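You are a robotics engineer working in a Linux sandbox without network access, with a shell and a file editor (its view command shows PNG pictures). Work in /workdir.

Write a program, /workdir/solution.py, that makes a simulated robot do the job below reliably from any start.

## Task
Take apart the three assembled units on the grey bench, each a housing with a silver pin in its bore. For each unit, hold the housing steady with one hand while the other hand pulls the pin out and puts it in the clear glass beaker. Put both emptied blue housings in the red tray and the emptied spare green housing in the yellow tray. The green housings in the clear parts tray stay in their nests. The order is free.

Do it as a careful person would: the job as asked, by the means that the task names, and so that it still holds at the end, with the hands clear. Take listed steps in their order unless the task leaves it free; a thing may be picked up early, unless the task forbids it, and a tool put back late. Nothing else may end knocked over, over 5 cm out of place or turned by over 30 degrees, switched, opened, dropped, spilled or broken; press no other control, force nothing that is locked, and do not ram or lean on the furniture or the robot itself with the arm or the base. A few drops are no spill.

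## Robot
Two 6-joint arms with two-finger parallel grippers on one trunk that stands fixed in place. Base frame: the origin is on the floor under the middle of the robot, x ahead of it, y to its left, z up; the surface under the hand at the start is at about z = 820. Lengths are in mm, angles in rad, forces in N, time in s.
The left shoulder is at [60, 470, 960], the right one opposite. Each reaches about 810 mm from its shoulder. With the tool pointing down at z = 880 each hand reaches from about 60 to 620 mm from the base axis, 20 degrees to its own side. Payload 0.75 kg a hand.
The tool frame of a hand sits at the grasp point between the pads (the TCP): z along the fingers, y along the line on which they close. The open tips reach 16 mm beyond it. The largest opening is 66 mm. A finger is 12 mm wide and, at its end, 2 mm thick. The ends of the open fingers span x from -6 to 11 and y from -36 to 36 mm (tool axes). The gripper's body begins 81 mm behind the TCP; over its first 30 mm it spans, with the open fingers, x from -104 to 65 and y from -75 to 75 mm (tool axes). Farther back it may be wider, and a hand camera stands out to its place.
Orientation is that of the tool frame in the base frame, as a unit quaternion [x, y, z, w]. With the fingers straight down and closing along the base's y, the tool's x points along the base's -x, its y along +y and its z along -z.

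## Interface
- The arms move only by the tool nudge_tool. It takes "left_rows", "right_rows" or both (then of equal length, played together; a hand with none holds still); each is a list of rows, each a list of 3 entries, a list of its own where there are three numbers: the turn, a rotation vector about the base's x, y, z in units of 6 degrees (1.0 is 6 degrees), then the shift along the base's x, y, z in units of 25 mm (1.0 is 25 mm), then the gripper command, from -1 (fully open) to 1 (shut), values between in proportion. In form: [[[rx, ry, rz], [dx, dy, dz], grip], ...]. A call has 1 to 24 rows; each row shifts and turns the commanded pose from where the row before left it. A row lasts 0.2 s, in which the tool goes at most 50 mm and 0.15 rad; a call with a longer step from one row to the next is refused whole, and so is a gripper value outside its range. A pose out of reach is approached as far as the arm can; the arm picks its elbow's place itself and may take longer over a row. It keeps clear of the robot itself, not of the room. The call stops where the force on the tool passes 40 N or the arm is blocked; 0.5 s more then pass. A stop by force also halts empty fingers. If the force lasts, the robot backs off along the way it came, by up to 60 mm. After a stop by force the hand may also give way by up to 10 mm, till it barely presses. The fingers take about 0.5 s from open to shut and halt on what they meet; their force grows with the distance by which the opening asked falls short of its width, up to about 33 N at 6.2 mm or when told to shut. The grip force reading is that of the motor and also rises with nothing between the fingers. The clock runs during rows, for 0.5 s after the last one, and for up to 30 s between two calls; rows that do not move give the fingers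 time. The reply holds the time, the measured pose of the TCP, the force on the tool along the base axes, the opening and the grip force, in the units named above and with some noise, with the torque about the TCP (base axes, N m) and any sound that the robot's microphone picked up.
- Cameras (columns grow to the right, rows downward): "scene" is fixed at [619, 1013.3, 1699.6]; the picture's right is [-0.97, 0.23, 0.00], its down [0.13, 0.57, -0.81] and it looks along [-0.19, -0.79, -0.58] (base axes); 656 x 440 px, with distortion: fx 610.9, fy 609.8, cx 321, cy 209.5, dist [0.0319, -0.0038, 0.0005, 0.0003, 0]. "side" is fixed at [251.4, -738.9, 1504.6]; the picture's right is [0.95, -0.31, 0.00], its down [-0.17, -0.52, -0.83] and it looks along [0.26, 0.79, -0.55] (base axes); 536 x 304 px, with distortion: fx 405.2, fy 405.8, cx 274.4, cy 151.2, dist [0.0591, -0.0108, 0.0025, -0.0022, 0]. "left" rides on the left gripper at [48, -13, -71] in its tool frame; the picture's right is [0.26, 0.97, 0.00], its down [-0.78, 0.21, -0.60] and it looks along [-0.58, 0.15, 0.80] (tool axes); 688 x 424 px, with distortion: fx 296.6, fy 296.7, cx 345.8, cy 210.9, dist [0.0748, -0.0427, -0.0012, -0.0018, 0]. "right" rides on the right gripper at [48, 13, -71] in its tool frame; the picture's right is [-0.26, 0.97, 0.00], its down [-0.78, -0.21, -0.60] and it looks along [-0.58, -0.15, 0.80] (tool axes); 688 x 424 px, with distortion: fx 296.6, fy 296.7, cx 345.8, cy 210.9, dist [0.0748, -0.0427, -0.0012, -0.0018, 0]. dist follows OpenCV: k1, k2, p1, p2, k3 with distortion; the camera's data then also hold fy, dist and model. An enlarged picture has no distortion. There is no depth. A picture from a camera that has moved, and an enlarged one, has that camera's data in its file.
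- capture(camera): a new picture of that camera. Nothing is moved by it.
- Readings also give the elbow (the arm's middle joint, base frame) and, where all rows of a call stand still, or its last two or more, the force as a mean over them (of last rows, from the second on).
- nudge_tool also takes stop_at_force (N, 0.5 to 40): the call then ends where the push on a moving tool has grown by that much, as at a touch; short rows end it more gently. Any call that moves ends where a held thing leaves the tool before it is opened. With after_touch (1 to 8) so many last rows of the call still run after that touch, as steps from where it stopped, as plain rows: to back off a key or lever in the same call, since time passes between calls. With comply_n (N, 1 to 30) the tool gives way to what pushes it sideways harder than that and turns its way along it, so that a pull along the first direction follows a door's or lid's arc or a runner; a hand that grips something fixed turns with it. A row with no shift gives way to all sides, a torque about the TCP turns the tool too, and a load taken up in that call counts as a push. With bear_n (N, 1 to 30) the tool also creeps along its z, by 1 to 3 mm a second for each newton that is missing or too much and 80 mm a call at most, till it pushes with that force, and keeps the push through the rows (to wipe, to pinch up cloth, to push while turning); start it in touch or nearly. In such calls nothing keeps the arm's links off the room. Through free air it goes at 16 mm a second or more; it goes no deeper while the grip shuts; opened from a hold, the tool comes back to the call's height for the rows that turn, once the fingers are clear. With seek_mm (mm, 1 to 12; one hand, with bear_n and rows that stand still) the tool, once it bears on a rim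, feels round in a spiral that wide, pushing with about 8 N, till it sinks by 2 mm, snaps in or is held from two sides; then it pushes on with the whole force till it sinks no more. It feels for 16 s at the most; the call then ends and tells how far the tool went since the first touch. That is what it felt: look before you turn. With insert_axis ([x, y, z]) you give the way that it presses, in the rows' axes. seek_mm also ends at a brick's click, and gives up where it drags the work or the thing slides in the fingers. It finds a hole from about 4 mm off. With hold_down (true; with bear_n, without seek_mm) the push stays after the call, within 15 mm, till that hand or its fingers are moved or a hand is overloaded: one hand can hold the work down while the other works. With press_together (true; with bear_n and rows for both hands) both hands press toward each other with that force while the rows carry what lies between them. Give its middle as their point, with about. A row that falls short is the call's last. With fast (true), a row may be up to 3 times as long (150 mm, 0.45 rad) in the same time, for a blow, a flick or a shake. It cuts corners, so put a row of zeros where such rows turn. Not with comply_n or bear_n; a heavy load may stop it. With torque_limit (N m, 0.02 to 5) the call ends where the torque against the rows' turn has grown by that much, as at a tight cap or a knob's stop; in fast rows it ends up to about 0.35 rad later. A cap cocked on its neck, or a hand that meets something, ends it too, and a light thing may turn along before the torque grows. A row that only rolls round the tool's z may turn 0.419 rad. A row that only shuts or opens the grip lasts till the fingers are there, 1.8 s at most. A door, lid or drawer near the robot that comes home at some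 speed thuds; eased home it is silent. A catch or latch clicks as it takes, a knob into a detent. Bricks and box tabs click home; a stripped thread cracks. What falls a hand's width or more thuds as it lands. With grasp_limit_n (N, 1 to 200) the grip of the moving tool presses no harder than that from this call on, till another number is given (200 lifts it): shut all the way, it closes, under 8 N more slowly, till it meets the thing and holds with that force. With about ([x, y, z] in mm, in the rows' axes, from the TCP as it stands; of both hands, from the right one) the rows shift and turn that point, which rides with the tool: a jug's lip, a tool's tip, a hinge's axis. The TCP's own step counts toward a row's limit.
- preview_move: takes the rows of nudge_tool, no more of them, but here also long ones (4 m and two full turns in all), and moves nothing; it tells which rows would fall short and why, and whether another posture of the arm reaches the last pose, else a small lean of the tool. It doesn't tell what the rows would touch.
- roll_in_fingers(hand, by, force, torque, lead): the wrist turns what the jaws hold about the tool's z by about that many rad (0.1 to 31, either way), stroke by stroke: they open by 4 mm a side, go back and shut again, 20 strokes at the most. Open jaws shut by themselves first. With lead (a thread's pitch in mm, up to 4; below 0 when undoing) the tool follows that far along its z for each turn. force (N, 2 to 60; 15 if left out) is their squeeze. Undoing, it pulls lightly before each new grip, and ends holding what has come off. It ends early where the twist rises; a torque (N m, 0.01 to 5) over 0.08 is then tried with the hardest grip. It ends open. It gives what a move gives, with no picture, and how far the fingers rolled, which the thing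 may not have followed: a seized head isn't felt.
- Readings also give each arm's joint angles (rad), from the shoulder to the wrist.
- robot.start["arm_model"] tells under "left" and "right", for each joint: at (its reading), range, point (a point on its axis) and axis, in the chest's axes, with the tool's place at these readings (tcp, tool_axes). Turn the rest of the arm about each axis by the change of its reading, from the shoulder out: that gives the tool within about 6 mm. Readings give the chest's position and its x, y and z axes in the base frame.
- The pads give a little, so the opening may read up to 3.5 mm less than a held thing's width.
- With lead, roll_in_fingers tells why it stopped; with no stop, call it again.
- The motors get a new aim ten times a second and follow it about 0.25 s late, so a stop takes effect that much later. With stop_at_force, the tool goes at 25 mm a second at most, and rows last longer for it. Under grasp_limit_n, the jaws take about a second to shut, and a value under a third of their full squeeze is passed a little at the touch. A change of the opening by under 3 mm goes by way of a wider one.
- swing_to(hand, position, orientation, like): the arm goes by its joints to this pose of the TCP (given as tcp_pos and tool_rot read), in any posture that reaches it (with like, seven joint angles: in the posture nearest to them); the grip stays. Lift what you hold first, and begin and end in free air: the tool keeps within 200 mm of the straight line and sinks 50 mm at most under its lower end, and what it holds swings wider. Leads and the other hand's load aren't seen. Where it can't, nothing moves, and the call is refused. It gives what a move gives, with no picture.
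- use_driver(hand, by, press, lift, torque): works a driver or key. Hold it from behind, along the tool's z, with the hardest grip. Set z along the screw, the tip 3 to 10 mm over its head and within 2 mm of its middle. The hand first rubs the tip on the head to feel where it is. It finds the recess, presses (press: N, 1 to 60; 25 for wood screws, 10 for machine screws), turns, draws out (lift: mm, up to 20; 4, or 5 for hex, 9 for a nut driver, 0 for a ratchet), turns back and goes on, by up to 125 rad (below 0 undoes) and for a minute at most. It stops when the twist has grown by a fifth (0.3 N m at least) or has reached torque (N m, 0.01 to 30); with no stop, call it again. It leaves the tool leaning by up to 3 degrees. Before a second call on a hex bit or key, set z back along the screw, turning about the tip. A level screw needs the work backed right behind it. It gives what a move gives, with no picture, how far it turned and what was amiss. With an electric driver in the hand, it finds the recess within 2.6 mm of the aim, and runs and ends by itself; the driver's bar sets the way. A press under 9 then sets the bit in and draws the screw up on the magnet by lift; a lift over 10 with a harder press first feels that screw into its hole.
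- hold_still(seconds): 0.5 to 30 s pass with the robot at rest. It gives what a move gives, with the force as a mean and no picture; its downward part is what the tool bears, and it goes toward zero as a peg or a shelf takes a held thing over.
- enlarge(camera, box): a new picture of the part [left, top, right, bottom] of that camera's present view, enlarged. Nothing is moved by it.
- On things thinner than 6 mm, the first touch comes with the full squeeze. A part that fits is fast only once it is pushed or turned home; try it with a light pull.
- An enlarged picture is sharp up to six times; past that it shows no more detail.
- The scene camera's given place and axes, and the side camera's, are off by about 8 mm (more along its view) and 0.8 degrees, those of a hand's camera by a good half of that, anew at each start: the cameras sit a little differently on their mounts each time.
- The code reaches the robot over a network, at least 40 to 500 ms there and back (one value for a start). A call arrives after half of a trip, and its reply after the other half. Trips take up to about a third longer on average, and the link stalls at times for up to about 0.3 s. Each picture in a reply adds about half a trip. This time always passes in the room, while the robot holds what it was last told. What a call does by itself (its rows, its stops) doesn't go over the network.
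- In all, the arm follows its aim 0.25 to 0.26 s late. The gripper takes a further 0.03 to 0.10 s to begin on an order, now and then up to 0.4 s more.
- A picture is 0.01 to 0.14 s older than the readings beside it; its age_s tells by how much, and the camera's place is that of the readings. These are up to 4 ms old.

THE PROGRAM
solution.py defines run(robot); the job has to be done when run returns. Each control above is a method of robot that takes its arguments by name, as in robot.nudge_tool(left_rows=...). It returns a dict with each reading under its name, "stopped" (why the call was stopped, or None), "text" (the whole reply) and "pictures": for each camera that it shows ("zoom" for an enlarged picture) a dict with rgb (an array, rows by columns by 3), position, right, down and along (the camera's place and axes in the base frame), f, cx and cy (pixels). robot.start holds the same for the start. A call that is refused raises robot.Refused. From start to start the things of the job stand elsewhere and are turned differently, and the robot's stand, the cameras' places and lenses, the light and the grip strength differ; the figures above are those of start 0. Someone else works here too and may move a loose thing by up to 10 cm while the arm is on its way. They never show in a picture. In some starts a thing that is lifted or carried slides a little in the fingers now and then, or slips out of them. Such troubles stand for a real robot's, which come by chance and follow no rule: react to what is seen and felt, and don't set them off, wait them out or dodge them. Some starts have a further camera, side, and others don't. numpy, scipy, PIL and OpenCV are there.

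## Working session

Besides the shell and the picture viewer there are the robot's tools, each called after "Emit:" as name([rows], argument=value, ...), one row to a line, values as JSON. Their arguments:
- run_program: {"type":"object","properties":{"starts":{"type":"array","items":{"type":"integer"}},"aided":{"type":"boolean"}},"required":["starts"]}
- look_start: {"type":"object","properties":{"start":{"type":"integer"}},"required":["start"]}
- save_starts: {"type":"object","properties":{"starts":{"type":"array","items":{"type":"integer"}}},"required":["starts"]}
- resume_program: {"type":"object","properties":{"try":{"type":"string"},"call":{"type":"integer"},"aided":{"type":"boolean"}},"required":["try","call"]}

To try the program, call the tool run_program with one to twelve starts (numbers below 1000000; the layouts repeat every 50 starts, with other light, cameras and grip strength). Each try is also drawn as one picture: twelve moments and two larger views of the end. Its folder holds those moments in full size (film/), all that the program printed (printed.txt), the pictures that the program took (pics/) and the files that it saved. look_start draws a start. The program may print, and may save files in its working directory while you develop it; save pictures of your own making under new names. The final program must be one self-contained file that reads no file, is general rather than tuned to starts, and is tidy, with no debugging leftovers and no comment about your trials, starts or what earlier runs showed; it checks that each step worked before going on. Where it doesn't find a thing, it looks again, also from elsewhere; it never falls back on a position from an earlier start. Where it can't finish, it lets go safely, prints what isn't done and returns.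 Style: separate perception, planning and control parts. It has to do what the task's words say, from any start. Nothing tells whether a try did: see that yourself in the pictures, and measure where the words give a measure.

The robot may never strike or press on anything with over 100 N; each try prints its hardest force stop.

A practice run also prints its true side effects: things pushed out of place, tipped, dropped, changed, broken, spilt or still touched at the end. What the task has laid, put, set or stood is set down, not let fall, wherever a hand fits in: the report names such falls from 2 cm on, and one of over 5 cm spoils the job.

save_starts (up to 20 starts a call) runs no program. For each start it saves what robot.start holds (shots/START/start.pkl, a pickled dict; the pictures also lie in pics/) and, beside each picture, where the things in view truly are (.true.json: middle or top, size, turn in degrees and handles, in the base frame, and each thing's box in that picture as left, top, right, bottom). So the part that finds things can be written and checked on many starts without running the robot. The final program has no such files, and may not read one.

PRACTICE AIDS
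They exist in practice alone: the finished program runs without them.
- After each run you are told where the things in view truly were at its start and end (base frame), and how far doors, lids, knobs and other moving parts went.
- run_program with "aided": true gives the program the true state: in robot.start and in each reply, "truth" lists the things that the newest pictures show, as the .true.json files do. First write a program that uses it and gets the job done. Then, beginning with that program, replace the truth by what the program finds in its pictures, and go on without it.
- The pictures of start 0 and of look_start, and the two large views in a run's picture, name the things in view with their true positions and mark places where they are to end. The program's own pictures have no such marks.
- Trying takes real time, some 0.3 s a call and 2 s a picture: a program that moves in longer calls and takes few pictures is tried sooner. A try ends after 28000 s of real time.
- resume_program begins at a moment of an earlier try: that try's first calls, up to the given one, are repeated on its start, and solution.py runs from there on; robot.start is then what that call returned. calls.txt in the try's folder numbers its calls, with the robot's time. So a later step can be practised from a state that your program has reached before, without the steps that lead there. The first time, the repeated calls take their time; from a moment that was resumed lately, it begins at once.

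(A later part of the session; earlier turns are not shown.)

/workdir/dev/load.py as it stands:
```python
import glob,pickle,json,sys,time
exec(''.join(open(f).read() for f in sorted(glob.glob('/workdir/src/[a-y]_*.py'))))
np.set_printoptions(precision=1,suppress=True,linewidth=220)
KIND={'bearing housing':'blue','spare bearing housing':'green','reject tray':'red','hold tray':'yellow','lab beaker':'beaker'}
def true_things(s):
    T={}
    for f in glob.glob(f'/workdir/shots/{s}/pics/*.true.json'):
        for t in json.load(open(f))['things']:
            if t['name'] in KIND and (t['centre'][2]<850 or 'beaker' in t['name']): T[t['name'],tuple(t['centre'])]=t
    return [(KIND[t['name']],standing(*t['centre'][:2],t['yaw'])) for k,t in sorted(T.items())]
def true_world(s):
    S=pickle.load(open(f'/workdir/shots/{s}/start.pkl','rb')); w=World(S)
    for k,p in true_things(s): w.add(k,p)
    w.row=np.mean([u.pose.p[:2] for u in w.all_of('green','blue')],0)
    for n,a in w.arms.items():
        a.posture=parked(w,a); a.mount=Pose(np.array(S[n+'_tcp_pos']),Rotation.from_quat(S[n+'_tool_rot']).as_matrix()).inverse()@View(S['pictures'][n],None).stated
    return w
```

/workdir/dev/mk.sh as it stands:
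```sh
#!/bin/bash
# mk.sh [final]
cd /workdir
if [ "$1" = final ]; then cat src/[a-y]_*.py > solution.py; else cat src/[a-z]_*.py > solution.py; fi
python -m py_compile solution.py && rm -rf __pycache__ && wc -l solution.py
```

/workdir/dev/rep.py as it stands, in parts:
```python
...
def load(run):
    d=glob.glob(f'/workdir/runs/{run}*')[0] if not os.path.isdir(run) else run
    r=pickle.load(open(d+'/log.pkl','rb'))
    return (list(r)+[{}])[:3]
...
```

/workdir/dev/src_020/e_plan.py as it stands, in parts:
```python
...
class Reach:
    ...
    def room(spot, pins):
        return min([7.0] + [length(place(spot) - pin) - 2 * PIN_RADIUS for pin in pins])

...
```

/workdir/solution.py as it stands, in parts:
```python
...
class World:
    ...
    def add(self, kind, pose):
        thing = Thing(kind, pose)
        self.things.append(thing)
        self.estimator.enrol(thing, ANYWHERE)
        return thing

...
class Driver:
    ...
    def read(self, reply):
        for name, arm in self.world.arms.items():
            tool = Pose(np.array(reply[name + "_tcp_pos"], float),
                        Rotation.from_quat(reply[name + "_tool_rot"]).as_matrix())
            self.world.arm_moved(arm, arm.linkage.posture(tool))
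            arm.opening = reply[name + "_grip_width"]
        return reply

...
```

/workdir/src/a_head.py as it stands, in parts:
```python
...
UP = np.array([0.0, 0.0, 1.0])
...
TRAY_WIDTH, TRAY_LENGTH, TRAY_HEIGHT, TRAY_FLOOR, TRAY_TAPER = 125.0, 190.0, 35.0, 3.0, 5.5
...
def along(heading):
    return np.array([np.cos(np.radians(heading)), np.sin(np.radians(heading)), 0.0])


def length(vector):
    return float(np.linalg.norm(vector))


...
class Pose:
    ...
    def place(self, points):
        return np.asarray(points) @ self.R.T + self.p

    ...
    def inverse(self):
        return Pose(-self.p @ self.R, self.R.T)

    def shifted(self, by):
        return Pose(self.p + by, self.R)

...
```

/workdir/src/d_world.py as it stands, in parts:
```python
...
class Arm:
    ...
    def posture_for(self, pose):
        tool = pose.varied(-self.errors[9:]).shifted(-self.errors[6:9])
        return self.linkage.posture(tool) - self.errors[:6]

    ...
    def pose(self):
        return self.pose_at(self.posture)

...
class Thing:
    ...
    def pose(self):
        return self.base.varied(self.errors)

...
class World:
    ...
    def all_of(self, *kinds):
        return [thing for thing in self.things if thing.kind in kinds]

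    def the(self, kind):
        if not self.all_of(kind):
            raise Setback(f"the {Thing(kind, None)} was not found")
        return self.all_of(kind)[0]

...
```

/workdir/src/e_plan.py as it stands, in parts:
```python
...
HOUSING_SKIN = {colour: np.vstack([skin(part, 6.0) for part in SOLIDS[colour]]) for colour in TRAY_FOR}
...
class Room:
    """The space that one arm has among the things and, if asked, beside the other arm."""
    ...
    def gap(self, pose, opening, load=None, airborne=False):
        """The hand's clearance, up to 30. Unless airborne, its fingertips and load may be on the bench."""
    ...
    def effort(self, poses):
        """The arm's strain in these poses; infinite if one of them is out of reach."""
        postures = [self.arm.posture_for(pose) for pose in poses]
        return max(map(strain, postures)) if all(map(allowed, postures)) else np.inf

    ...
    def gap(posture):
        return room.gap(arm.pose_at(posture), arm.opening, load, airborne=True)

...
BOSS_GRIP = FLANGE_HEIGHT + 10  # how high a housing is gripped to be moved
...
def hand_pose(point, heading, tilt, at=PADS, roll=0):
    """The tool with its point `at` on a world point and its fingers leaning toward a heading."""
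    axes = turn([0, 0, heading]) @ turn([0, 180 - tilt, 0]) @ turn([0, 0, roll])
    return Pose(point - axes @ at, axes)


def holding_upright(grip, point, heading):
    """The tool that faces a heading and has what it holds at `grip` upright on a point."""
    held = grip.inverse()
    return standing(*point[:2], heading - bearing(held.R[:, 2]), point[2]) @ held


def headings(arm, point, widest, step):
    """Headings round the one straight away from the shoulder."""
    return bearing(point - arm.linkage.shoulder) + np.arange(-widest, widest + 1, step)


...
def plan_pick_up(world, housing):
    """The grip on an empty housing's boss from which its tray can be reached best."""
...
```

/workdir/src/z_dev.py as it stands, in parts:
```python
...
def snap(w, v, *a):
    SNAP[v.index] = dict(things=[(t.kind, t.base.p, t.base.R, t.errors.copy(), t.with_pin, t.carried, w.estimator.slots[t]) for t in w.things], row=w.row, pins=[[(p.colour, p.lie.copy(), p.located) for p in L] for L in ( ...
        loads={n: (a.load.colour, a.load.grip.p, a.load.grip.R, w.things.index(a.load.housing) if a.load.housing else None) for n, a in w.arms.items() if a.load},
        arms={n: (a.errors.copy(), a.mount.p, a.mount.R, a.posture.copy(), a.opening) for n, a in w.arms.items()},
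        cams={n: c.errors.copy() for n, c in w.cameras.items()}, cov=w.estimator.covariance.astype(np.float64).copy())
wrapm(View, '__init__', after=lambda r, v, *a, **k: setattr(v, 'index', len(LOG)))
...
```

```bash
cd /workdir; for d in runs/026_*; do echo $d; grep ' stray ' $d/trace.txt | grep -v 'fixed$' | sed -E 's/  +/ /g; s/\[ /[/g; s/stray \[[^]]*\]//; s/\.[0-9] / /g; s/\.0//g' | cut -c1-110; done; grep -h -B3 'STOP' runs/026_start66/trace.txt | cut -c1-140
```

```text
runs/026_start50
[49]  0.81 [372 -147. 867.1] [4 2 8.8] [([368, -145, 865], 26, -89)] right
[53]  0.92 [371. -146. 867.8] [4 1 9. ] [([368, -145, 865], 26, -89)] right
[154]  0 [367 38 832.5] [0 10. 0. ] [([365, 37, 833], 90, 0)] left
[159]  0.87 [367 37. 832.5] [-0. 10. 0.] [([365, 37, 833], 90, 0)] right
[254]  0.64 [355 163 832.5] [-2 9 0. ] [([353, 161, 835], 96, 152)] left
[259]  0.59 [354 164 832.5] [-2 9 0. ] [([353, 161, 835], 96, 152)] left
runs/026_start53
[83]  0.59 [364 -152. 849.3] [-0 -0 10. ] [([360, -149, 848], 0, -91)] right
[283]  0.59 [358. 92 866.1] [0 -0 10. ] [([357, 92, 864], 0, -89)] left
[289]  0 [358 88 865.8] [0 -0. 10. ] [([357, 92, 864], 0, -89)] right
runs/026_start61
[48]  0.56 [367 -28 851.1] [-0 -0 10. ] [([362, -25, 848], 0, -77)] right
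[165]  0.49 [363 -156 850.2] [0 0 10. ] [([360, -150, 848], 0, -91)] right
[288]  0.89 [361 101 861.9] [-1 -3 9.1] [([358, 101, 858], 28, -94)] left
[292]  0.88 [362 100 859.7] [-1 -3 9.2] [([358, 101, 858], 28, -94)] left
runs/026_start62
[78]  0.64 [362 -153 851.9] [-0 -0 10. ] [([359, -150, 848], 0, -91)] right
[197]  0.69 [365 37 832.5] [-0 10. 0. ] [([362, 37, 833], 90, 179)] left
[204]  0.62 [369 38 832.5] [-0 10. 0. ] [([362, 37, 833], 90, 179)] left
[318]  0.51 [355 61 832.5] [2 9 0. ] [([351, 65, 835], 97, 31)] left
[325]  0.54 [351 53 832.5] [2 9 0. ] [([351, 65, 835], 97, 31)] right
runs/026_start66
[50]  0.56 [409. -144 869.1] [-0 2 9.7] [([410, -143, 865], 17, -89)] right
[54]  0.57 [410 -146 869.9] [-0 2 9.7] [([410, -143, 865], 17, -89)] right
[152]  0.58 [398. 32 832.5] [-2. 9 0. ] [([400, 27, 835], 96, 154)] left
[157]  0.67 [398 30 832.5] [-2 9 0. ] [([400, 27, 835], 96, 154)] left
[264]  0.66 [409 114 845.2] [-0 0 10. ] [([412, 111, 844], 0, -90)] left
runs/026_start70
[81]  0 [416. -101. 851.5] [-0 -0 10. ] [([412, -99, 848], 0, -85)] right
[223]  0.71 [405 110 832.5] [-1 9 0. ] [([400, 111, 835], 84, -25), ([410, 160, 844], 0, -90)] left
[229]  0.68 [402 110 832.5] [-1 9 0. ] [([400, 111, 835], 84, -25), ([410, 160, 844], 0, -90)] left
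[246]  0.96 [383 117 832.5] [-9. 4 0. ] [([379, 116, 833], 90, -116), ([410, 161, 844], 0, -90)] left
[252]  0.76 [383 117 832.5] [-9 4. 0. ] [([379, 116, 833], 90, -116), ([410, 161, 844], 0, -90)] left
[274]  0.95 [383 112 832.5] [-9. 4 0. ] [([379, 112, 833], 90, -115), ([410, 161, 844], 0, -90)] left
[280]  0.78 [382 113 832.5] [-9 4. 0. ] [([379, 112, 833], 90, -115), ([410, 161, 844], 0, -90)] left
[163]   opening left 16.5 -> 23.8
[164] DROP left  cpu 120
[167]   see left #167 blue? [ 647.8 -141.7  822.4] d[0.8 1.3] y1 | beaker [625.3  -7.9 819.9] d[1.4 4.5]
[168] STOP stopped in row 3 (left hand): the force on the tool passed its limit at 40 N (the readings are from after the stop); the commande
```

```bash
cd /workdir; dev/mk.sh final; awk 'length>110{print FNR": "length}' solution.py; grep -n -i 'truth\|pickle\|open(\|start [0-9]\|trial\|debug\|TODO\|earlier run' solution.py; grep -n 'print(' solution.py; python - <<'E'
import ast,re,collections
s=open('/workdir/solution.py').read(); t=ast.parse(s)
names=collections.Counter(re.findall(r'[A-Za-z_][A-Za-z_0-9]*',s)); defs=set()
for n in ast.walk(t):
    if isinstance(n,(ast.FunctionDef,ast.ClassDef)): defs.add(n.name)
    elif isinstance(n,ast.Name) and isinstance(n.ctx,ast.Store): defs.add(n.id)
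    elif isinstance(n,ast.Attribute) and isinstance(n.ctx,ast.Store): defs.add(n.attr)
    elif isinstance(n,ast.arg): defs.add(n.arg)
    elif isinstance(n,ast.alias): defs.add(n.asname or n.name)
print('unused',[d for d in defs if names[d]<2])
import builtins
print('undefined',{n.id for n in ast.walk(t) if isinstance(n,ast.Name) and isinstance(n.ctx,ast.Load)}-defs-set(dir(builtins)))
L=s.split('\n')
print('spacing',[i+1 for i,l in enumerate(L) if re.match(r'(def|class|@)',l) and not L[i-1].startswith('@') and (L[i-1] or L[i-2]) and not L[i-2].startswith('#')])
E
cp solution.py dev/final_a.py; md5sum solution.py
```

```text
2441 solution.py
703:            trials = lies[:, None] + noise * freedom
704:            trials[..., 3:] = unit_vectors(trials[..., 3:])
705:            ratings = rate(trials.reshape(-1, 6), tolerance).reshape(shape)
706:            lies = trials[np.arange(len(lies)), ratings.argmax(1)]
2059:        print("Setback:", setback)
2441:        print("Not done:", note)
unused ['__str__', '__matmul__']
undefined {'setback', 'refusal'}
spacing []
56a901831d563e7309b7b683c06b6c14  solution.py
```

Emit:
run_program(starts=[30,31,32,33,34,35,36,37,38,39])

```text
start 30: the program ran to its end; ended at 492 s after 251 calls; force stops 0; side effects: none; picture: runs/027_start30/film.png
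truly, at the start (base frame, mm): bearing housing middle [460.0, -150.0, 831.0], turned -90.0 degrees; aluminium pin middle [460.0, -150.0, 848.0], turned -90.0 degrees; lab beaker middle [575.0, -5.0, 867.0], turned 96.0 degrees; bearing housing middle [460.0, -20.0, 831.0], turned -90.0 degrees; aluminium pin middle [460.0, -20.0, 848.0], turned -90.0 degrees; spare bearing housing middle [460.0, 110.0, 830.0], turned -90.0 degrees; short aluminium pin middle [460.0, 110.0, 844.0], turned -90.0 degrees; reject tray middle [644.0, -151.0, 837.0], turned -94.0 degrees; hold tray middle [716.0, 125.0, 837.0], turned -96.0 degrees
truly, at the end (base frame, mm): bearing housing middle [673.0, -142.0, 835.0], turned -179.0 degrees; aluminium pin middle [600.0, 15.0, 888.0], turned -34.0 degrees; lab beaker middle [581.0, 11.0, 867.0], turned 96.0 degrees; bearing housing middle [598.0, -149.0, 835.0], turned -115.0 degrees; aluminium pin middle [581.0, 13.0, 849.0], turned -133.0 degrees; spare bearing housing middle [668.0, 127.0, 834.0], turned -115.0 degrees; short aluminium pin middle [571.0, 29.0, 884.0], turned -45.0 degrees; reject tray middle [644.0, -151.0, 837.0], turned -94.0 degrees; hold tray middle [716.0, 125.0, 837.0], turned -96.0 degrees
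truly, parts that move: inspect button slides from 0 (shut) to 4 (open) mm: -0 at the start, -0 to -0 on the way, -0 at the end; recipe dial turns from -45 (shut) to 45 (open) degrees: -45 at the start, -45 to -45 on the way, -45 at the end; beacon switch turns from 0 (shut) to 90 (open) degrees: 90 at the start, 90 to 90 on the way, 90 at the end; camera switch turns from 0 (shut) to 90 (open) degrees: 90 at the start, 90 to 90 on the way, 90 at the end
Setback: the green housing is no longer before the left hand

start 31: the program ran to its end; ended at 633 s after 332 calls; force stops 0; side effects: none; picture: runs/027_start31/film.png
truly, at the start (base frame, mm): bearing housing middle [410.0, -200.0, 831.0], turned -90.0 degrees; aluminium pin middle [410.0, -200.0, 848.0], turned -90.0 degrees; lab beaker middle [509.0, 14.0, 867.0], turned -33.0 degrees; bearing housing middle [410.0, -70.0, 831.0], turned -90.0 degrees; aluminium pin middle [410.0, -70.0, 848.0], turned -90.0 degrees; spare bearing housing middle [410.0, 60.0, 830.0], turned -90.0 degrees; short aluminium pin middle [410.0, 60.0, 844.0], turned -90.0 degrees; reject tray middle [528.0, -166.0, 837.0], turned -175.0 degrees; hold tray middle [591.0, 156.0, 837.0], turned 89.0 degrees; inspect button middle [605.0, 262.0, 880.0], slid to -0.0 (shut 0.0, open 4.0)
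truly, at the end (base frame, mm): bearing housing middle [515.0, -141.0, 835.0], turned -99.0 degrees; aluminium pin middle [502.0, 23.0, 852.0], turned -22.0 degrees; lab beaker middle [518.0, 24.0, 867.0], turned -30.0 degrees; bearing housing middle [546.0, -210.0, 835.0], turned -168.0 degrees; aluminium pin middle [527.0, 39.0, 852.0], turned -130.0 degrees; spare bearing housing middle [567.0, 146.0, 834.0], turned -97.0 degrees; short aluminium pin middle [522.0, 5.0, 848.0], turned -68.0 degrees; reject tray middle [528.0, -166.0, 837.0], turned -175.0 degrees; hold tray middle [591.0, 156.0, 837.0], turned 89.0 degrees
truly, parts that move: inspect button slides from 0 (shut) to 4 (open) mm: -0 at the start, -0 to -0 on the way, -0 at the end; recipe dial turns from -45 (shut) to 45 (open) degrees: -45 at the start, -45 to -45 on the way, -45 at the end; beacon switch turns from 0 (shut) to 90 (open) degrees: 90 at the start, 90 to 90 on the way, 90 at the end; camera switch turns from 0 (shut) to 90 (open) degrees: 90 at the start, 90 to 90 on the way, 90 at the end
Setback: the right hand's camera does not show the beaker
Setback: the green housing is no longer before the left hand
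Setback: the left hand lost its load

start 32: the program ran to its end; ended at 435 s after 250 calls; force stops 0; side effects: none; picture: runs/027_start32/film.png
truly, at the start (base frame, mm): bearing housing middle [410.0, -100.0, 831.0], turned -90.0 degrees; aluminium pin middle [410.0, -100.0, 848.0], turned -90.0 degrees; lab beaker middle [540.0, 49.0, 867.0], turned 121.0 degrees; bearing housing middle [410.0, 30.0, 831.0], turned -90.0 degrees; aluminium pin middle [410.0, 30.0, 848.0], turned -90.0 degrees; spare bearing housing middle [410.0, 160.0, 830.0], turned -90.0 degrees; short aluminium pin middle [410.0, 160.0, 844.0], turned -90.0 degrees; reject tray middle [585.0, -143.0, 837.0], turned -169.0 degrees; hold tray middle [650.0, 217.0, 837.0], turned -69.0 degrees; laptop power plug middle [590.0, -297.0, 865.0], turned 90.0 degrees
truly, at the end (base frame, mm): bearing housing middle [595.0, -189.0, 835.0], turned -148.0 degrees; aluminium pin middle [549.0, 35.0, 852.0], turned -71.0 degrees; lab beaker middle [538.0, 48.0, 867.0], turned 126.0 degrees; bearing housing middle [583.0, -119.0, 835.0], turned -133.0 degrees; aluminium pin middle [519.0, 52.0, 852.0], turned -49.0 degrees; spare bearing housing middle [628.0, 208.0, 834.0], turned -73.0 degrees; short aluminium pin middle [547.0, 63.0, 848.0], turned -148.0 degrees; reject tray middle [585.0, -143.0, 837.0], turned -169.0 degrees; hold tray middle [650.0, 217.0, 837.0], turned -69.0 degrees; laptop power plug middle [590.0, -297.0, 865.0], turned 90.0 degrees
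truly, parts that move: inspect button slides from 0 (shut) to 4 (open) mm: -0 at the start, -0 to -0 on the way, -0 at the end; recipe dial turns from -45 (shut) to 45 (open) degrees: -45 at the start, -45 to -45 on the way, -45 at the end; beacon switch turns from 0 (shut) to 90 (open) degrees: 90 at the start, 90 to 90 on the way, 90 at the end; camera switch turns from 0 (shut) to 90 (open) degrees: 90 at the start, 90 to 90 on the way, 90 at the end
Setback: the blue housing is no longer before the right hand

start 33: the program ran to its end; ended at 542 s after 261 calls; force stops 0; side effects: none; picture: runs/027_start33/film.png
truly, at the start (base frame, mm): bearing housing middle [360.0, -200.0, 831.0], turned -90.0 degrees; aluminium pin middle [360.0, -200.0, 848.0], turned -90.0 degrees; lab beaker middle [637.0, -28.0, 867.0], turned 9.0 degrees; bearing housing middle [360.0, -70.0, 831.0], turned -90.0 degrees; aluminium pin middle [360.0, -70.0, 848.0], turned -90.0 degrees; spare bearing housing middle [360.0, 60.0, 830.0], turned -90.0 degrees; short aluminium pin middle [360.0, 60.0, 844.0], turned -90.0 degrees; reject tray middle [589.0, -232.0, 837.0], turned 119.0 degrees; hold tray middle [473.0, 125.0, 837.0], turned 173.0 degrees; inspect button middle [555.0, 262.0, 880.0], slid to -0.0 (shut 0.0, open 4.0); laptop power plug middle [540.0, -397.0, 865.0], turned 90.0 degrees; recipe dial middle [555.0, 317.0, 880.0], turned to -45.0 degrees (shut -45.0, open 45.0); camera data plug middle [540.0, -483.0, 877.0], turned 90.0 degrees; beacon switch middle [555.0, 372.0, 880.0], turned to 90.0 degrees (shut 0.0, open 90.0)
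truly, at the end (base frame, mm): bearing housing middle [569.0, -247.0, 835.0], turned -164.0 degrees; aluminium pin middle [628.0, -28.0, 852.0], turned -142.0 degrees; lab beaker middle [644.0, -30.0, 867.0], turned 11.0 degrees; bearing housing middle [630.0, -212.0, 835.0], turned -85.0 degrees; aluminium pin middle [653.0, -14.0, 852.0], turned -153.0 degrees; spare bearing housing middle [471.0, 100.0, 834.0], turned -76.0 degrees; short aluminium pin middle [649.0, -45.0, 848.0], turned -168.0 degrees; reject tray middle [589.0, -232.0, 837.0], turned 119.0 degrees; hold tray middle [473.0, 125.0, 837.0], turned 173.0 degrees; laptop power plug middle [540.0, -397.0, 865.0], turned 90.0 degrees; recipe dial middle [555.0, 317.0, 880.0], turned to -45.0 degrees (shut -45.0, open 45.0); inspect button middle [555.0, 262.0, 880.0], slid to -0.0 (shut 0.0, open 4.0); beacon switch middle [555.0, 372.0, 880.0], turned to 90.0 degrees (shut 0.0, open 90.0); camera switch middle [555.0, 425.0, 880.0], turned to 90.0 degrees (shut 0.0, open 90.0); camera data plug middle [540.0, -483.0, 877.0], turned 90.0 degrees
truly, parts that move: inspect button slides from 0 (shut) to 4 (open) mm: -0 at the start, -0 to -0 on the way, -0 at the end; recipe dial turns from -45 (shut) to 45 (open) degrees: -45 at the start, -45 to -45 on the way, -45 at the end; beacon switch turns from 0 (shut) to 90 (open) degrees: 90 at the start, 90 to 90 on the way, 90 at the end; camera switch turns from 0 (shut) to 90 (open) degrees: 90 at the start, 90 to 90 on the way, 90 at the end

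start 34: the program ran to its end; ended at 1033 s after 498 calls; force stops 1, the hardest at 40 N; side effects: none; picture: runs/027_start34/film.png
truly, at the start (base frame, mm): bearing housing middle [360.0, -200.0, 831.0], turned -90.0 degrees; aluminium pin middle [360.0, -200.0, 848.0], turned -90.0 degrees; lab beaker middle [631.0, -23.0, 867.0], turned 21.0 degrees; bearing housing middle [360.0, -70.0, 831.0], turned -90.0 degrees; aluminium pin middle [360.0, -70.0, 848.0], turned -90.0 degrees; spare bearing housing middle [360.0, 60.0, 830.0], turned -90.0 degrees; short aluminium pin middle [360.0, 60.0, 844.0], turned -90.0 degrees; reject tray middle [494.0, -281.0, 839.0], turned -93.0 degrees; hold tray middle [508.0, 159.0, 837.0], turned 85.0 degrees; inspect button middle [555.0, 262.0, 880.0], slid to -0.0 (shut 0.0, open 4.0); laptop power plug middle [540.0, -397.0, 865.0], turned 90.0 degrees; recipe dial middle [555.0, 317.0, 880.0], turned to -45.0 degrees (shut -45.0, open 45.0)
truly, at the end (base frame, mm): bearing housing middle [473.0, -281.0, 837.0], turned -80.0 degrees; aluminium pin middle [614.0, -30.0, 887.0], turned -19.0 degrees; lab beaker middle [632.0, -25.0, 867.0], turned 19.0 degrees; bearing housing middle [541.0, -285.0, 837.0], turned -110.0 degrees; aluminium pin middle [636.0, -26.0, 849.0], turned -134.0 degrees; spare bearing housing middle [538.0, 155.0, 834.0], turned -59.0 degrees; short aluminium pin middle [639.0, -33.0, 889.0], turned -143.0 degrees; reject tray middle [494.0, -281.0, 839.0], turned -93.0 degrees; hold tray middle [508.0, 159.0, 837.0], turned 85.0 degrees; inspect button middle [555.0, 262.0, 880.0], slid to -0.0 (shut 0.0, open 4.0); recipe dial middle [555.0, 317.0, 880.0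], turned to -45.0 degrees (shut -45.0, open 45.0); laptop power plug middle [540.0, -397.0, 865.0], turned 90.0 degrees; beacon switch middle [555.0, 372.0, 880.0], turned to 90.0 degrees (shut 0.0, open 90.0); camera switch middle [555.0, 425.0, 880.0], turned to 90.0 degrees (shut 0.0, open 90.0); camera data plug middle [540.0, -483.0, 877.0], turned 90.0 degrees
truly, parts that move: inspect button slides from 0 (shut) to 4 (open) mm: -0 at the start, -0 to -0 on the way, -0 at the end; recipe dial turns from -45 (shut) to 45 (open) degrees: -45 at the start, -45 to -45 on the way, -45 at the end; beacon switch turns from 0 (shut) to 90 (open) degrees: 90 at the start, 90 to 90 on the way, 90 at the end; camera switch turns from 0 (shut) to 90 (open) degrees: 90 at the start, 90 to 90 on the way, 90 at the end
Setback: the right hand lost its load
Setback: the pin meets another in the beaker
Setback: the pin meets another in the beaker
Setback: the pin meets another in the beaker
Setback: the pin meets another in the beaker
Setback: the pin meets another in the beaker
Setback: the pin meets another in the beaker
Setback: the pin meets another in the beaker
Setback: the pin meets another in the beaker

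start 35: the program ran to its end; ended at 575 s after 275 calls; force stops 0; side effects: none; picture: runs/027_start35/film.png
truly, at the start (base frame, mm): bearing housing middle [410.0, -100.0, 831.0], turned -90.0 degrees; aluminium pin middle [410.0, -100.0, 848.0], turned -90.0 degrees; lab beaker middle [652.0, 49.0, 867.0], turned 35.0 degrees; bearing housing middle [410.0, 30.0, 831.0], turned -90.0 degrees; aluminium pin middle [410.0, 30.0, 848.0], turned -90.0 degrees; spare bearing housing middle [410.0, 160.0, 830.0], turned -90.0 degrees; short aluminium pin middle [410.0, 160.0, 844.0], turned -90.0 degrees; reject tray middle [669.0, -138.0, 837.0], turned -20.0 degrees; hold tray middle [597.0, 231.0, 839.0], turned -59.0 degrees; laptop power plug middle [590.0, -297.0, 865.0], turned 90.0 degrees
truly, at the end (base frame, mm): bearing housing middle [411.0, -100.0, 831.0], turned -90.0 degrees; aluminium pin middle [671.0, 49.0, 852.0], turned -30.0 degrees; lab beaker middle [652.0, 53.0, 867.0], turned 36.0 degrees; bearing housing middle [411.0, 36.0, 831.0], turned -104.0 degrees; aluminium pin middle [639.0, 43.0, 852.0], turned -67.0 degrees; spare bearing housing middle [575.0, 220.0, 835.0], turned -86.0 degrees; short aluminium pin middle [649.0, 71.0, 848.0], turned -23.0 degrees; reject tray middle [669.0, -138.0, 837.0], turned -20.0 degrees; hold tray middle [597.0, 231.0, 839.0], turned -59.0 degrees; laptop power plug middle [590.0, -297.0, 865.0], turned 90.0 degrees; camera data plug middle [590.0, -383.0, 877.0], turned 90.0 degrees
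truly, parts that move: inspect button slides from 0 (shut) to 4 (open) mm: -0 at the start, -0 to -0 on the way, -0 at the end; recipe dial turns from -45 (shut) to 45 (open) degrees: -45 at the start, -45 to -45 on the way, -45 at the end; beacon switch turns from 0 (shut) to 90 (open) degrees: 90 at the start, 90 to 90 on the way, 90 at the end; camera switch turns from 0 (shut) to 90 (open) degrees: 90 at the start, 90 to 90 on the way, 90 at the end
Setback: a blue housing cannot be taken to its tray
Setback: a blue housing cannot be taken to its tray
Setback: a blue housing cannot be taken to its tray
Setback: a blue housing cannot be taken to its tray
Setback: a blue housing cannot be taken to its tray
Setback: a blue housing cannot be taken to its tray
Setback: a blue housing cannot be taken to its tray
Setback: a blue housing cannot be taken to its tray
Setback: the left hand's camera does not show the beaker
Setback: a blue housing cannot be taken to its tray
Setback: a blue housing cannot be taken to its tray
Setback: a blue housing cannot be taken to its tray
Setback: a blue housing cannot be taken to its tray
Setback: a blue housing cannot be taken to its tray
Setback: a blue housing cannot be taken to its tray
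Setback: a blue housing cannot be taken to its tray
Setback: a blue housing cannot be taken to its tray
Not done: a blue housing is not in its tray
Not done: a blue housing is not in its tray

start 36: the program ran to its end; ended at 568 s after 328 calls; force stops 0; side effects: none; picture: runs/027_start36/film.png
truly, at the start (base frame, mm): bearing housing middle [360.0, -100.0, 831.0], turned -90.0 degrees; aluminium pin middle [360.0, -100.0, 848.0], turned -90.0 degrees; lab beaker middle [643.0, 54.0, 867.0], turned 5.0 degrees; bearing housing middle [360.0, 30.0, 831.0], turned -90.0 degrees; aluminium pin middle [360.0, 30.0, 848.0], turned -90.0 degrees; spare bearing housing middle [360.0, 160.0, 830.0], turned -90.0 degrees; short aluminium pin middle [360.0, 160.0, 844.0], turned -90.0 degrees; reject tray middle [572.0, -132.0, 837.0], turned -139.0 degrees; hold tray middle [520.0, 236.0, 837.0], turned -77.0 degrees; inspect button middle [555.0, 362.0, 880.0], slid to -0.0 (shut 0.0, open 4.0); recipe dial middle [555.0, 417.0, 880.0], turned to -45.0 degrees (shut -45.0, open 45.0); laptop power plug middle [540.0, -297.0, 865.0], turned 90.0 degrees
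truly, at the end (base frame, mm): bearing housing middle [612.0, -161.0, 835.0], turned -52.0 degrees; aluminium pin middle [659.0, 40.0, 852.0], turned -40.0 degrees; lab beaker middle [647.0, 56.0, 867.0], turned 5.0 degrees; bearing housing middle [554.0, -115.0, 835.0], turned -114.0 degrees; aluminium pin middle [654.0, 72.0, 852.0], turned -10.0 degrees; spare bearing housing middle [501.0, 220.0, 834.0], turned -74.0 degrees; short aluminium pin middle [632.0, 52.0, 901.0], turned -20.0 degrees; reject tray middle [572.0, -132.0, 837.0], turned -139.0 degrees; hold tray middle [520.0, 236.0, 837.0], turned -77.0 degrees; laptop power plug middle [540.0, -297.0, 865.0], turned 90.0 degrees; camera data plug middle [540.0, -383.0, 877.0], turned 90.0 degrees; inspect button middle [555.0, 362.0, 880.0], slid to -0.0 (shut 0.0, open 4.0); recipe dial middle [555.0, 417.0, 880.0], turned to -45.0 degrees (shut -45.0, open 45.0); beacon switch middle [555.0, 472.0, 880.0], turned to 90.0 degrees (shut 0.0, open 90.0)
truly, parts that move: inspect button slides from 0 (shut) to 4 (open) mm: -0 at the start, -0 to -0 on the way, -0 at the end; recipe dial turns from -45 (shut) to 45 (open) degrees: -45 at the start, -45 to -45 on the way, -45 at the end; beacon switch turns from 0 (shut) to 90 (open) degrees: 90 at the start, 90 to 90 on the way, 90 at the end; camera switch turns from 0 (shut) to 90 (open) degrees: 90 at the start, 90 to 90 on the way, 90 at the end
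Setback: the pin meets another in the beaker
Setback: the pin meets another in the beaker
Setback: the pin meets another in the beaker

start 37: the program ran to its end; ended at 438 s after 237 calls; force stops 0; side effects: none; picture: runs/027_start37/film.png
truly, at the start (base frame, mm): bearing housing middle [360.0, -200.0, 831.0], turned -90.0 degrees; aluminium pin middle [360.0, -200.0, 848.0], turned -90.0 degrees; lab beaker middle [600.0, -69.0, 867.0], turned -9.0 degrees; bearing housing middle [360.0, -70.0, 831.0], turned -90.0 degrees; aluminium pin middle [360.0, -70.0, 848.0], turned -90.0 degrees; spare bearing housing middle [360.0, 60.0, 830.0], turned -90.0 degrees; short aluminium pin middle [360.0, 60.0, 844.0], turned -90.0 degrees; reject tray middle [554.0, -228.0, 837.0], turned -84.0 degrees; hold tray middle [529.0, 107.0, 837.0], turned 23.0 degrees; laptop power plug middle [540.0, -397.0, 865.0], turned 90.0 degrees; camera data plug middle [540.0, -483.0, 877.0], turned 90.0 degrees; inspect button middle [555.0, 262.0, 880.0], slid to -0.0 (shut 0.0, open 4.0); recipe dial middle [555.0, 317.0, 880.0], turned to -45.0 degrees (shut -45.0, open 45.0)
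truly, at the end (base frame, mm): bearing housing middle [582.0, -226.0, 835.0], turned -101.0 degrees; aluminium pin middle [582.0, -75.0, 852.0], turned -139.0 degrees; lab beaker middle [598.0, -70.0, 867.0], turned -10.0 degrees; bearing housing middle [510.0, -235.0, 835.0], turned -101.0 degrees; aluminium pin middle [601.0, -54.0, 852.0], turned -164.0 degrees; spare bearing housing middle [520.0, 130.0, 834.0], turned -72.0 degrees; short aluminium pin middle [617.0, -73.0, 848.0], turned 175.0 degrees; reject tray middle [554.0, -228.0, 837.0], turned -84.0 degrees; hold tray middle [529.0, 107.0, 837.0], turned 23.0 degrees; inspect button middle [555.0, 262.0, 880.0], slid to -0.0 (shut 0.0, open 4.0); recipe dial middle [555.0, 317.0, 880.0], turned to -45.0 degrees (shut -45.0, open 45.0); beacon switch middle [555.0, 372.0, 880.0], turned to 90.0 degrees (shut 0.0, open 90.0); laptop power plug middle [540.0, -397.0, 865.0], turned 90.0 degrees; camera switch middle [555.0, 425.0, 880.0], turned to 90.0 degrees (shut 0.0, open 90.0)
truly, parts that move: inspect button slides from 0 (shut) to 4 (open) mm: -0 at the start, -0 to -0 on the way, -0 at the end; recipe dial turns from -45 (shut) to 45 (open) degrees: -45 at the start, -45 to -45 on the way, -45 at the end; beacon switch turns from 0 (shut) to 90 (open) degrees: 90 at the start, 90 to 90 on the way, 90 at the end; camera switch turns from 0 (shut) to 90 (open) degrees: 90 at the start, 90 to 90 on the way, 90 at the end

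start 38: the program ran to its end; ended at 408 s after 247 calls; force stops 0; side effects: none; picture: runs/027_start38/film.png
truly, at the start (base frame, mm): bearing housing middle [410.0, -150.0, 831.0], turned -90.0 degrees; aluminium pin middle [410.0, -150.0, 848.0], turned -90.0 degrees; lab beaker middle [521.0, 15.0, 867.0], turned -87.0 degrees; bearing housing middle [410.0, -20.0, 831.0], turned -90.0 degrees; aluminium pin middle [410.0, -20.0, 848.0], turned -90.0 degrees; spare bearing housing middle [410.0, 110.0, 830.0], turned -90.0 degrees; short aluminium pin middle [410.0, 110.0, 844.0], turned -90.0 degrees; reject tray middle [589.0, -189.0, 837.0], turned 136.0 degrees; hold tray middle [632.0, 148.0, 837.0], turned -94.0 degrees
truly, at the end (base frame, mm): bearing housing middle [608.0, -170.0, 835.0], turned -82.0 degrees; aluminium pin middle [541.0, -1.0, 852.0], turned -30.0 degrees; lab beaker middle [528.0, 12.0, 867.0], turned -83.0 degrees; bearing housing middle [557.0, -222.0, 835.0], turned -64.0 degrees; spare bearing housing middle [608.0, 139.0, 834.0], turned -156.0 degrees; short aluminium pin middle [511.0, 4.0, 848.0], turned -151.0 degrees; reject tray middle [589.0, -189.0, 837.0], turned 136.0 degrees; hold tray middle [632.0, 148.0, 837.0], turned -94.0 degrees
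truly, parts that move: inspect button slides from 0 (shut) to 4 (open) mm: -0 at the start, -0 to -0 on the way, -0 at the end; recipe dial turns from -45 (shut) to 45 (open) degrees: -45 at the start, -45 to -45 on the way, -45 at the end; beacon switch turns from 0 (shut) to 90 (open) degrees: 90 at the start, 90 to 90 on the way, 90 at the end; camera switch turns from 0 (shut) to 90 (open) degrees: 90 at the start, 90 to 90 on the way, 90 at the end

start 39: the program ran to its end; ended at 415 s after 243 calls; force stops 0; side effects: none; picture: runs/027_start39/film.png
truly, at the start (base frame, mm): bearing housing middle [360.0, -100.0, 831.0], turned -90.0 degrees; aluminium pin middle [360.0, -100.0, 848.0], turned -90.0 degrees; lab beaker middle [441.0, 2.0, 867.0], turned 179.0 degrees; bearing housing middle [360.0, 30.0, 831.0], turned -90.0 degrees; aluminium pin middle [360.0, 30.0, 848.0], turned -90.0 degrees; spare bearing housing middle [360.0, 160.0, 830.0], turned -90.0 degrees; short aluminium pin middle [360.0, 160.0, 844.0], turned -90.0 degrees; reject tray middle [602.0, -148.0, 837.0], turned -149.0 degrees; hold tray middle [512.0, 189.0, 837.0], turned 0.0 degrees; laptop power plug middle [540.0, -297.0, 865.0], turned 90.0 degrees; inspect button middle [555.0, 362.0, 880.0], slid to -0.0 (shut 0.0, open 4.0)
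truly, at the end (base frame, mm): bearing housing middle [590.0, -105.0, 835.0], turned -146.0 degrees; aluminium pin middle [456.0, 0.0, 852.0], turned -43.0 degrees; lab beaker middle [440.0, -1.0, 867.0], turned -178.0 degrees; bearing housing middle [624.0, -166.0, 835.0], turned -81.0 degrees; aluminium pin middle [438.0, 17.0, 852.0], turned -45.0 degrees; spare bearing housing middle [528.0, 214.0, 834.0], turned -73.0 degrees; short aluminium pin middle [431.0, -10.0, 848.0], turned -120.0 degrees; reject tray middle [602.0, -148.0, 837.0], turned -149.0 degrees; hold tray middle [512.0, 189.0, 837.0], turned 0.0 degrees; laptop power plug middle [540.0, -297.0, 865.0], turned 90.0 degrees; camera data plug middle [540.0, -383.0, 877.0], turned 90.0 degrees; inspect button middle [555.0, 362.0, 880.0], slid to -0.0 (shut 0.0, open 4.0); recipe dial middle [555.0, 417.0, 880.0], turned to -45.0 degrees (shut -45.0, open 45.0)
truly, parts that move: inspect button slides from 0 (shut) to 4 (open) mm: -0 at the start, -0 to -0 on the way, -0 at the end; recipe dial turns from -45 (shut) to 45 (open) degrees: -45 at the start, -45 to -45 on the way, -45 at the end; beacon switch turns from 0 (shut) to 90 (open) degrees: 90 at the start, 90 to 90 on the way, 90 at the end; camera switch turns from 0 (shut) to 90 (open) degrees: 90 at the start, 90 to 90 on the way, 90 at the end
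```

```bash
cd /workdir; ls runs/027_start38 runs/027_start38/film | head -30; ls runs/027_start38/pics | grep -v json | tail -4; python - <<'E'
import cv2,glob,numpy as np
ims=[]
for s in (38,34,30,36):
    f=sorted(glob.glob(f'/workdir/runs/027_start{s}/pics/*zoom*.png'))
    for g in f[-2:]:
        im=cv2.resize(cv2.imread(g),(360,240),interpolation=cv2.INTER_AREA); cv2.putText(im,str(s),(3,16),0,0.6,(0,255,255),2); ims.append(im)
cv2.imwrite('/workdir/dev/m.png',np.vstack([np.hstack(ims[0::2]),np.hstack(ims[1::2])]))
E
```

```text
runs/027_start38:
calls.txt
film
film.png
pics
printed.txt
solution.py

runs/027_start38/film:
00_0s.png
01_25s.png
02_50s.png
03_75s.png
04_99s.png
05_123s.png
06_158s.png
07_201s.png
08_252s.png
09_298s.png
10_351s.png
11_408s.png
281_scene.png
282_side.png
283_zoom.png
284_zoom.png
```

View /workdir/dev/m.png

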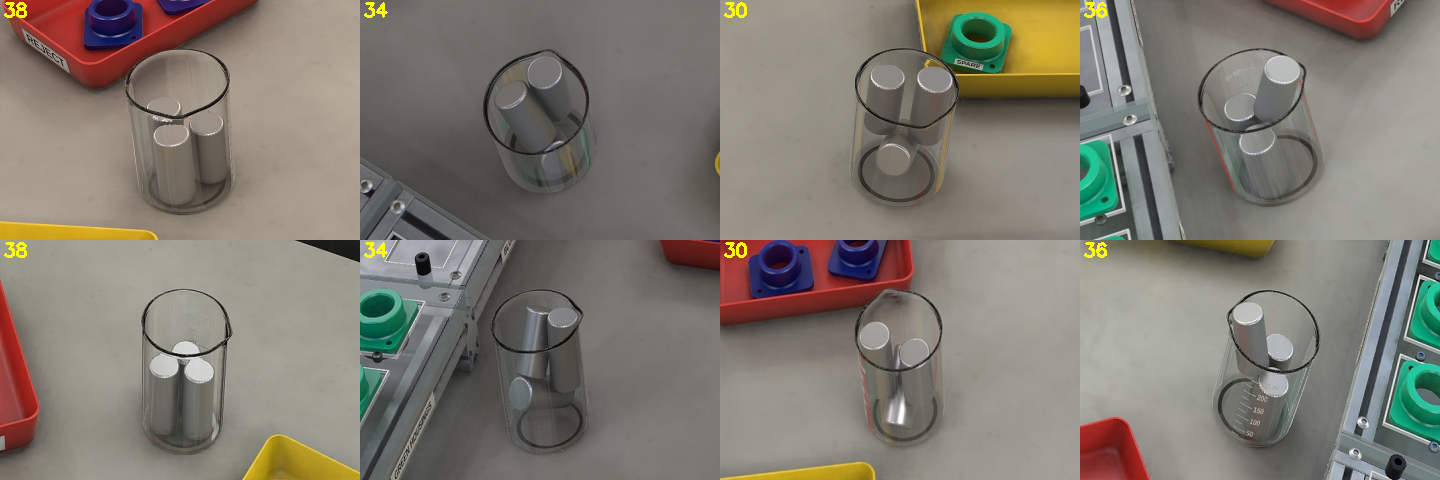

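Emit:
save_starts(starts=[30,31,32,33,34,35,36,37,38,39])

```text
shots/30: start.pkl, pics/000_scene.true.json, pics/000_right.true.json, pics/000_left.true.json, pics/000_side.true.json
shots/31: start.pkl, pics/000_scene.true.json, pics/000_right.true.json, pics/000_left.true.json, pics/000_side.true.json
shots/32: start.pkl, pics/000_scene.true.json, pics/000_right.true.json, pics/000_left.true.json, pics/000_side.true.json
shots/33: start.pkl, pics/000_scene.true.json, pics/000_right.true.json, pics/000_left.true.json, pics/000_side.true.json
shots/34: start.pkl, pics/000_scene.true.json, pics/000_right.true.json, pics/000_left.true.json, pics/000_side.true.json
shots/35: start.pkl, pics/000_scene.true.json, pics/000_right.true.json, pics/000_left.true.json, pics/000_side.true.json
shots/36: start.pkl, pics/000_scene.true.json, pics/000_right.true.json, pics/000_left.true.json, pics/000_side.true.json
shots/37: start.pkl, pics/000_scene.true.json, pics/000_right.true.json, pics/000_left.true.json, pics/000_side.true.json
shots/38: start.pkl, pics/000_scene.true.json, pics/000_right.true.json, pics/000_left.true.json, pics/000_side.true.json
shots/39: start.pkl, pics/000_scene.true.json, pics/000_right.true.json, pics/000_left.true.json, pics/000_side.true.json
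```

```bash
cd /workdir; cat > dev/t_35.py <<'E'
exec(open('/workdir/dev/load.py').read())
w=true_world(int(sys.argv[1])); H=min(w.all_of('blue'),key=lambda h:h.pose.p[1]); H.with_pin=False
tray=w.the('red'); tray.base=tray.base.shifted([float(sys.argv[2]),0,0]); f=tray.footing; print(f.p,f.yaw,w.row)
print('pick',plan_pick_up(w,H) is not None)
arm=w.arms['right']; room=Room(w,arm,[H])
for tilt in (22,31,39,45,50,55):
    grip=hand_pose(BOSS_GRIP*UP,0,tilt).inverse(); load=grip.place(HOUSING_SKIN['blue']); best=[]
    for x,y in itertools.product((0,-12,12,-21,21),(-46,46,-25,25,0)):
        spot=f.place([x,y,TRAY_FLOOR])
        for h in headings(arm,spot,60,10):
            down=holding_upright(grip,spot,h); above=down.shifted(47*UP); st=[above.shifted(23*UP-25*along(h)),above,down]
            el=min(arm.posture_for(p)[2] for p in st)
            if room.effort(st)<np.inf: best.append((round(room.gap(down,48,load),1),int(el),x,y,int(h)))
    print(tilt,len(best),sorted(best)[::-1][:5])
E
OMP_NUM_THREADS=1 timeout 300 python dev/t_35.py 35 0 | sed 's/np.float64//g'; OMP_NUM_THREADS=1 timeout 300 python dev/t_35.py 35 8 | sed 's/np.float64//g'
```

```text
[ 669. -138.  820.] -20.0 [410.  30.]
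pick False
22 16 [((1.2), 22, -21, -46, -2), ((-0.5), 18, -21, -25, 28), ((-0.9), 23, -12, -46, 46), ((-0.9), 22, -21, -46, 57), ((-1.4), 28, -21, -46, 47)]
31 85 [((9.2), 32, 0, -25, 17), ((9.2), 28, 0, -25, 7), ((9.2), 26, 12, -25, 36), ((9.2), 20, 0, -25, -2), ((9.1), 33, 0, -25, 27)]
39 151 [((12.6), 19, 12, -25, -13), ((11.0), 27, 0, -25, -12), ((9.0), 27, 12, 0, 7), ((8.5), 24, 0, 0, -1), ((7.5), 19, 12, 25, 29)]
45 202 [((8.7), 31, 12, -25, -13), ((7.0), 26, 12, 25, 49), ((6.2), 26, 12, 25, 9), ((6.1), 38, 12, 0, 7), ((5.8), 30, 12, 0, -2)]
50 214 [((6.6), 19, 12, -25, -23), ((4.7), 37, 12, -25, -13), ((4.3), 25, 12, 25, 59), ((4.2), 18, 21, 46, 49), ((4.0), 31, 21, 25, 48)]
55 189 [((4.2), 28, 21, 46, 49), ((4.0), 39, 21, 25, 48), ((2.7), 32, 12, 46, 50), ((1.9), 42, 12, 25, 49), ((1.8), 38, 21, -25, -14)]
[ 677. -138.  820.] -20.0 [410.  30.]
pick False
22 8 [((-1.4), 22, -21, -46, 46), ((-5.4), 26, -21, -46, 26), ((-5.4), 25, -21, -46, 36), ((-5.4), 25, -21, -46, 16), ((-5.4), 22, -21, -46, 6)]
31 63 [((9.2), 27, 0, -25, 16), ((9.2), 22, 0, -25, 6), ((9.2), 20, 12, -25, 36), ((9.1), 28, 0, -25, 26), ((9.0), 21, 12, -25, 26)]
39 128 [((11.1), 21, 0, -25, -13), ((9.0), 21, 12, 0, 7), ((6.6), 21, 12, 0, 47), ((6.4), 28, 0, 0, 8), ((6.3), 28, -12, -25, -12)]
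45 183 [((8.9), 25, 12, -25, -13), ((6.9), 19, 12, 25, 48), ((6.1), 19, 12, 25, 8), ((6.0), 34, 12, 0, 7), ((5.8), 31, 0, -25, -13)]
50 199 [((4.9), 32, 12, -25, -13), ((4.4), 18, 12, 25, 58), ((3.9), 26, 21, 25, 48), ((3.0), 31, 12, 25, 48), ((2.8), 31, 12, 25, 8)]
55 184 [((4.1), 23, 21, 46, 49), ((3.9), 34, 21, 25, 48), ((2.5), 28, 12, 46, 49), ((1.8), 34, 21, -25, -14), ((1.8), 28, 12, 25, 58)]
```

```bash
cd /workdir; cat > dev/t_dist.py <<'E'
exec(open('/workdir/dev/load.py').read())
import os
R=[]
for s in range(40):
    if not os.path.isdir(f'/workdir/shots/{s}'): continue
    T=true_things(s); d={k:p for k,p in T}; row=np.mean([p.p[:2] for k,p in T if k in('blue','green')],0)
    R.append(np.r_[row,d['red'].p[:2]-row,d['yellow'].p[:2]-row,d['beaker'].p[:2]-row,length(d['red'].p[:2]-[60,-470]),length(d['yellow'].p[:2]-[60,470])])
R=np.array(R); print(len(R)); print(R.min(0)); print(R.max(0)); print(np.sort(R[:,8])[-8:],np.sort(R[:,9])[-8:]); print(np.sort(R[:,0]+R[:,2])[-6:],np.sort(R[:,0]+R[:,4])[-6:],np.sort(R[:,0]+R[:,6])[-6:])
print(collections.Counter(map(tuple,R[:,:2].round().astype(int).tolist())))
E
OMP_NUM_THREADS=1 python dev/t_dist.py
```

```text
40
[ 360.   -70.   118.  -215.   113.   145.    81.   -35.   473.4  512.5]
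[460.   30.  286.  -96.  271.  229.  304.  109.  693.6 741.2]
[646.  653.6 665.4 675.1 677.7 685.6 687.9 693.6] [655.6 656.4 674.7 690.2 693.7 696.6 707.8 741.2]
[641. 644. 669. 672. 673. 696.] [650. 654. 670. 678. 700. 716.] [642. 643. 644. 652. 664. 674.]
Counter({(410, -20): 10, (360, 30): 8, (410, 30): 6, (360, -20): 5, (410, -70): 4, (360, -70): 4, (460, -20): 2, (460, -70): 1})
```

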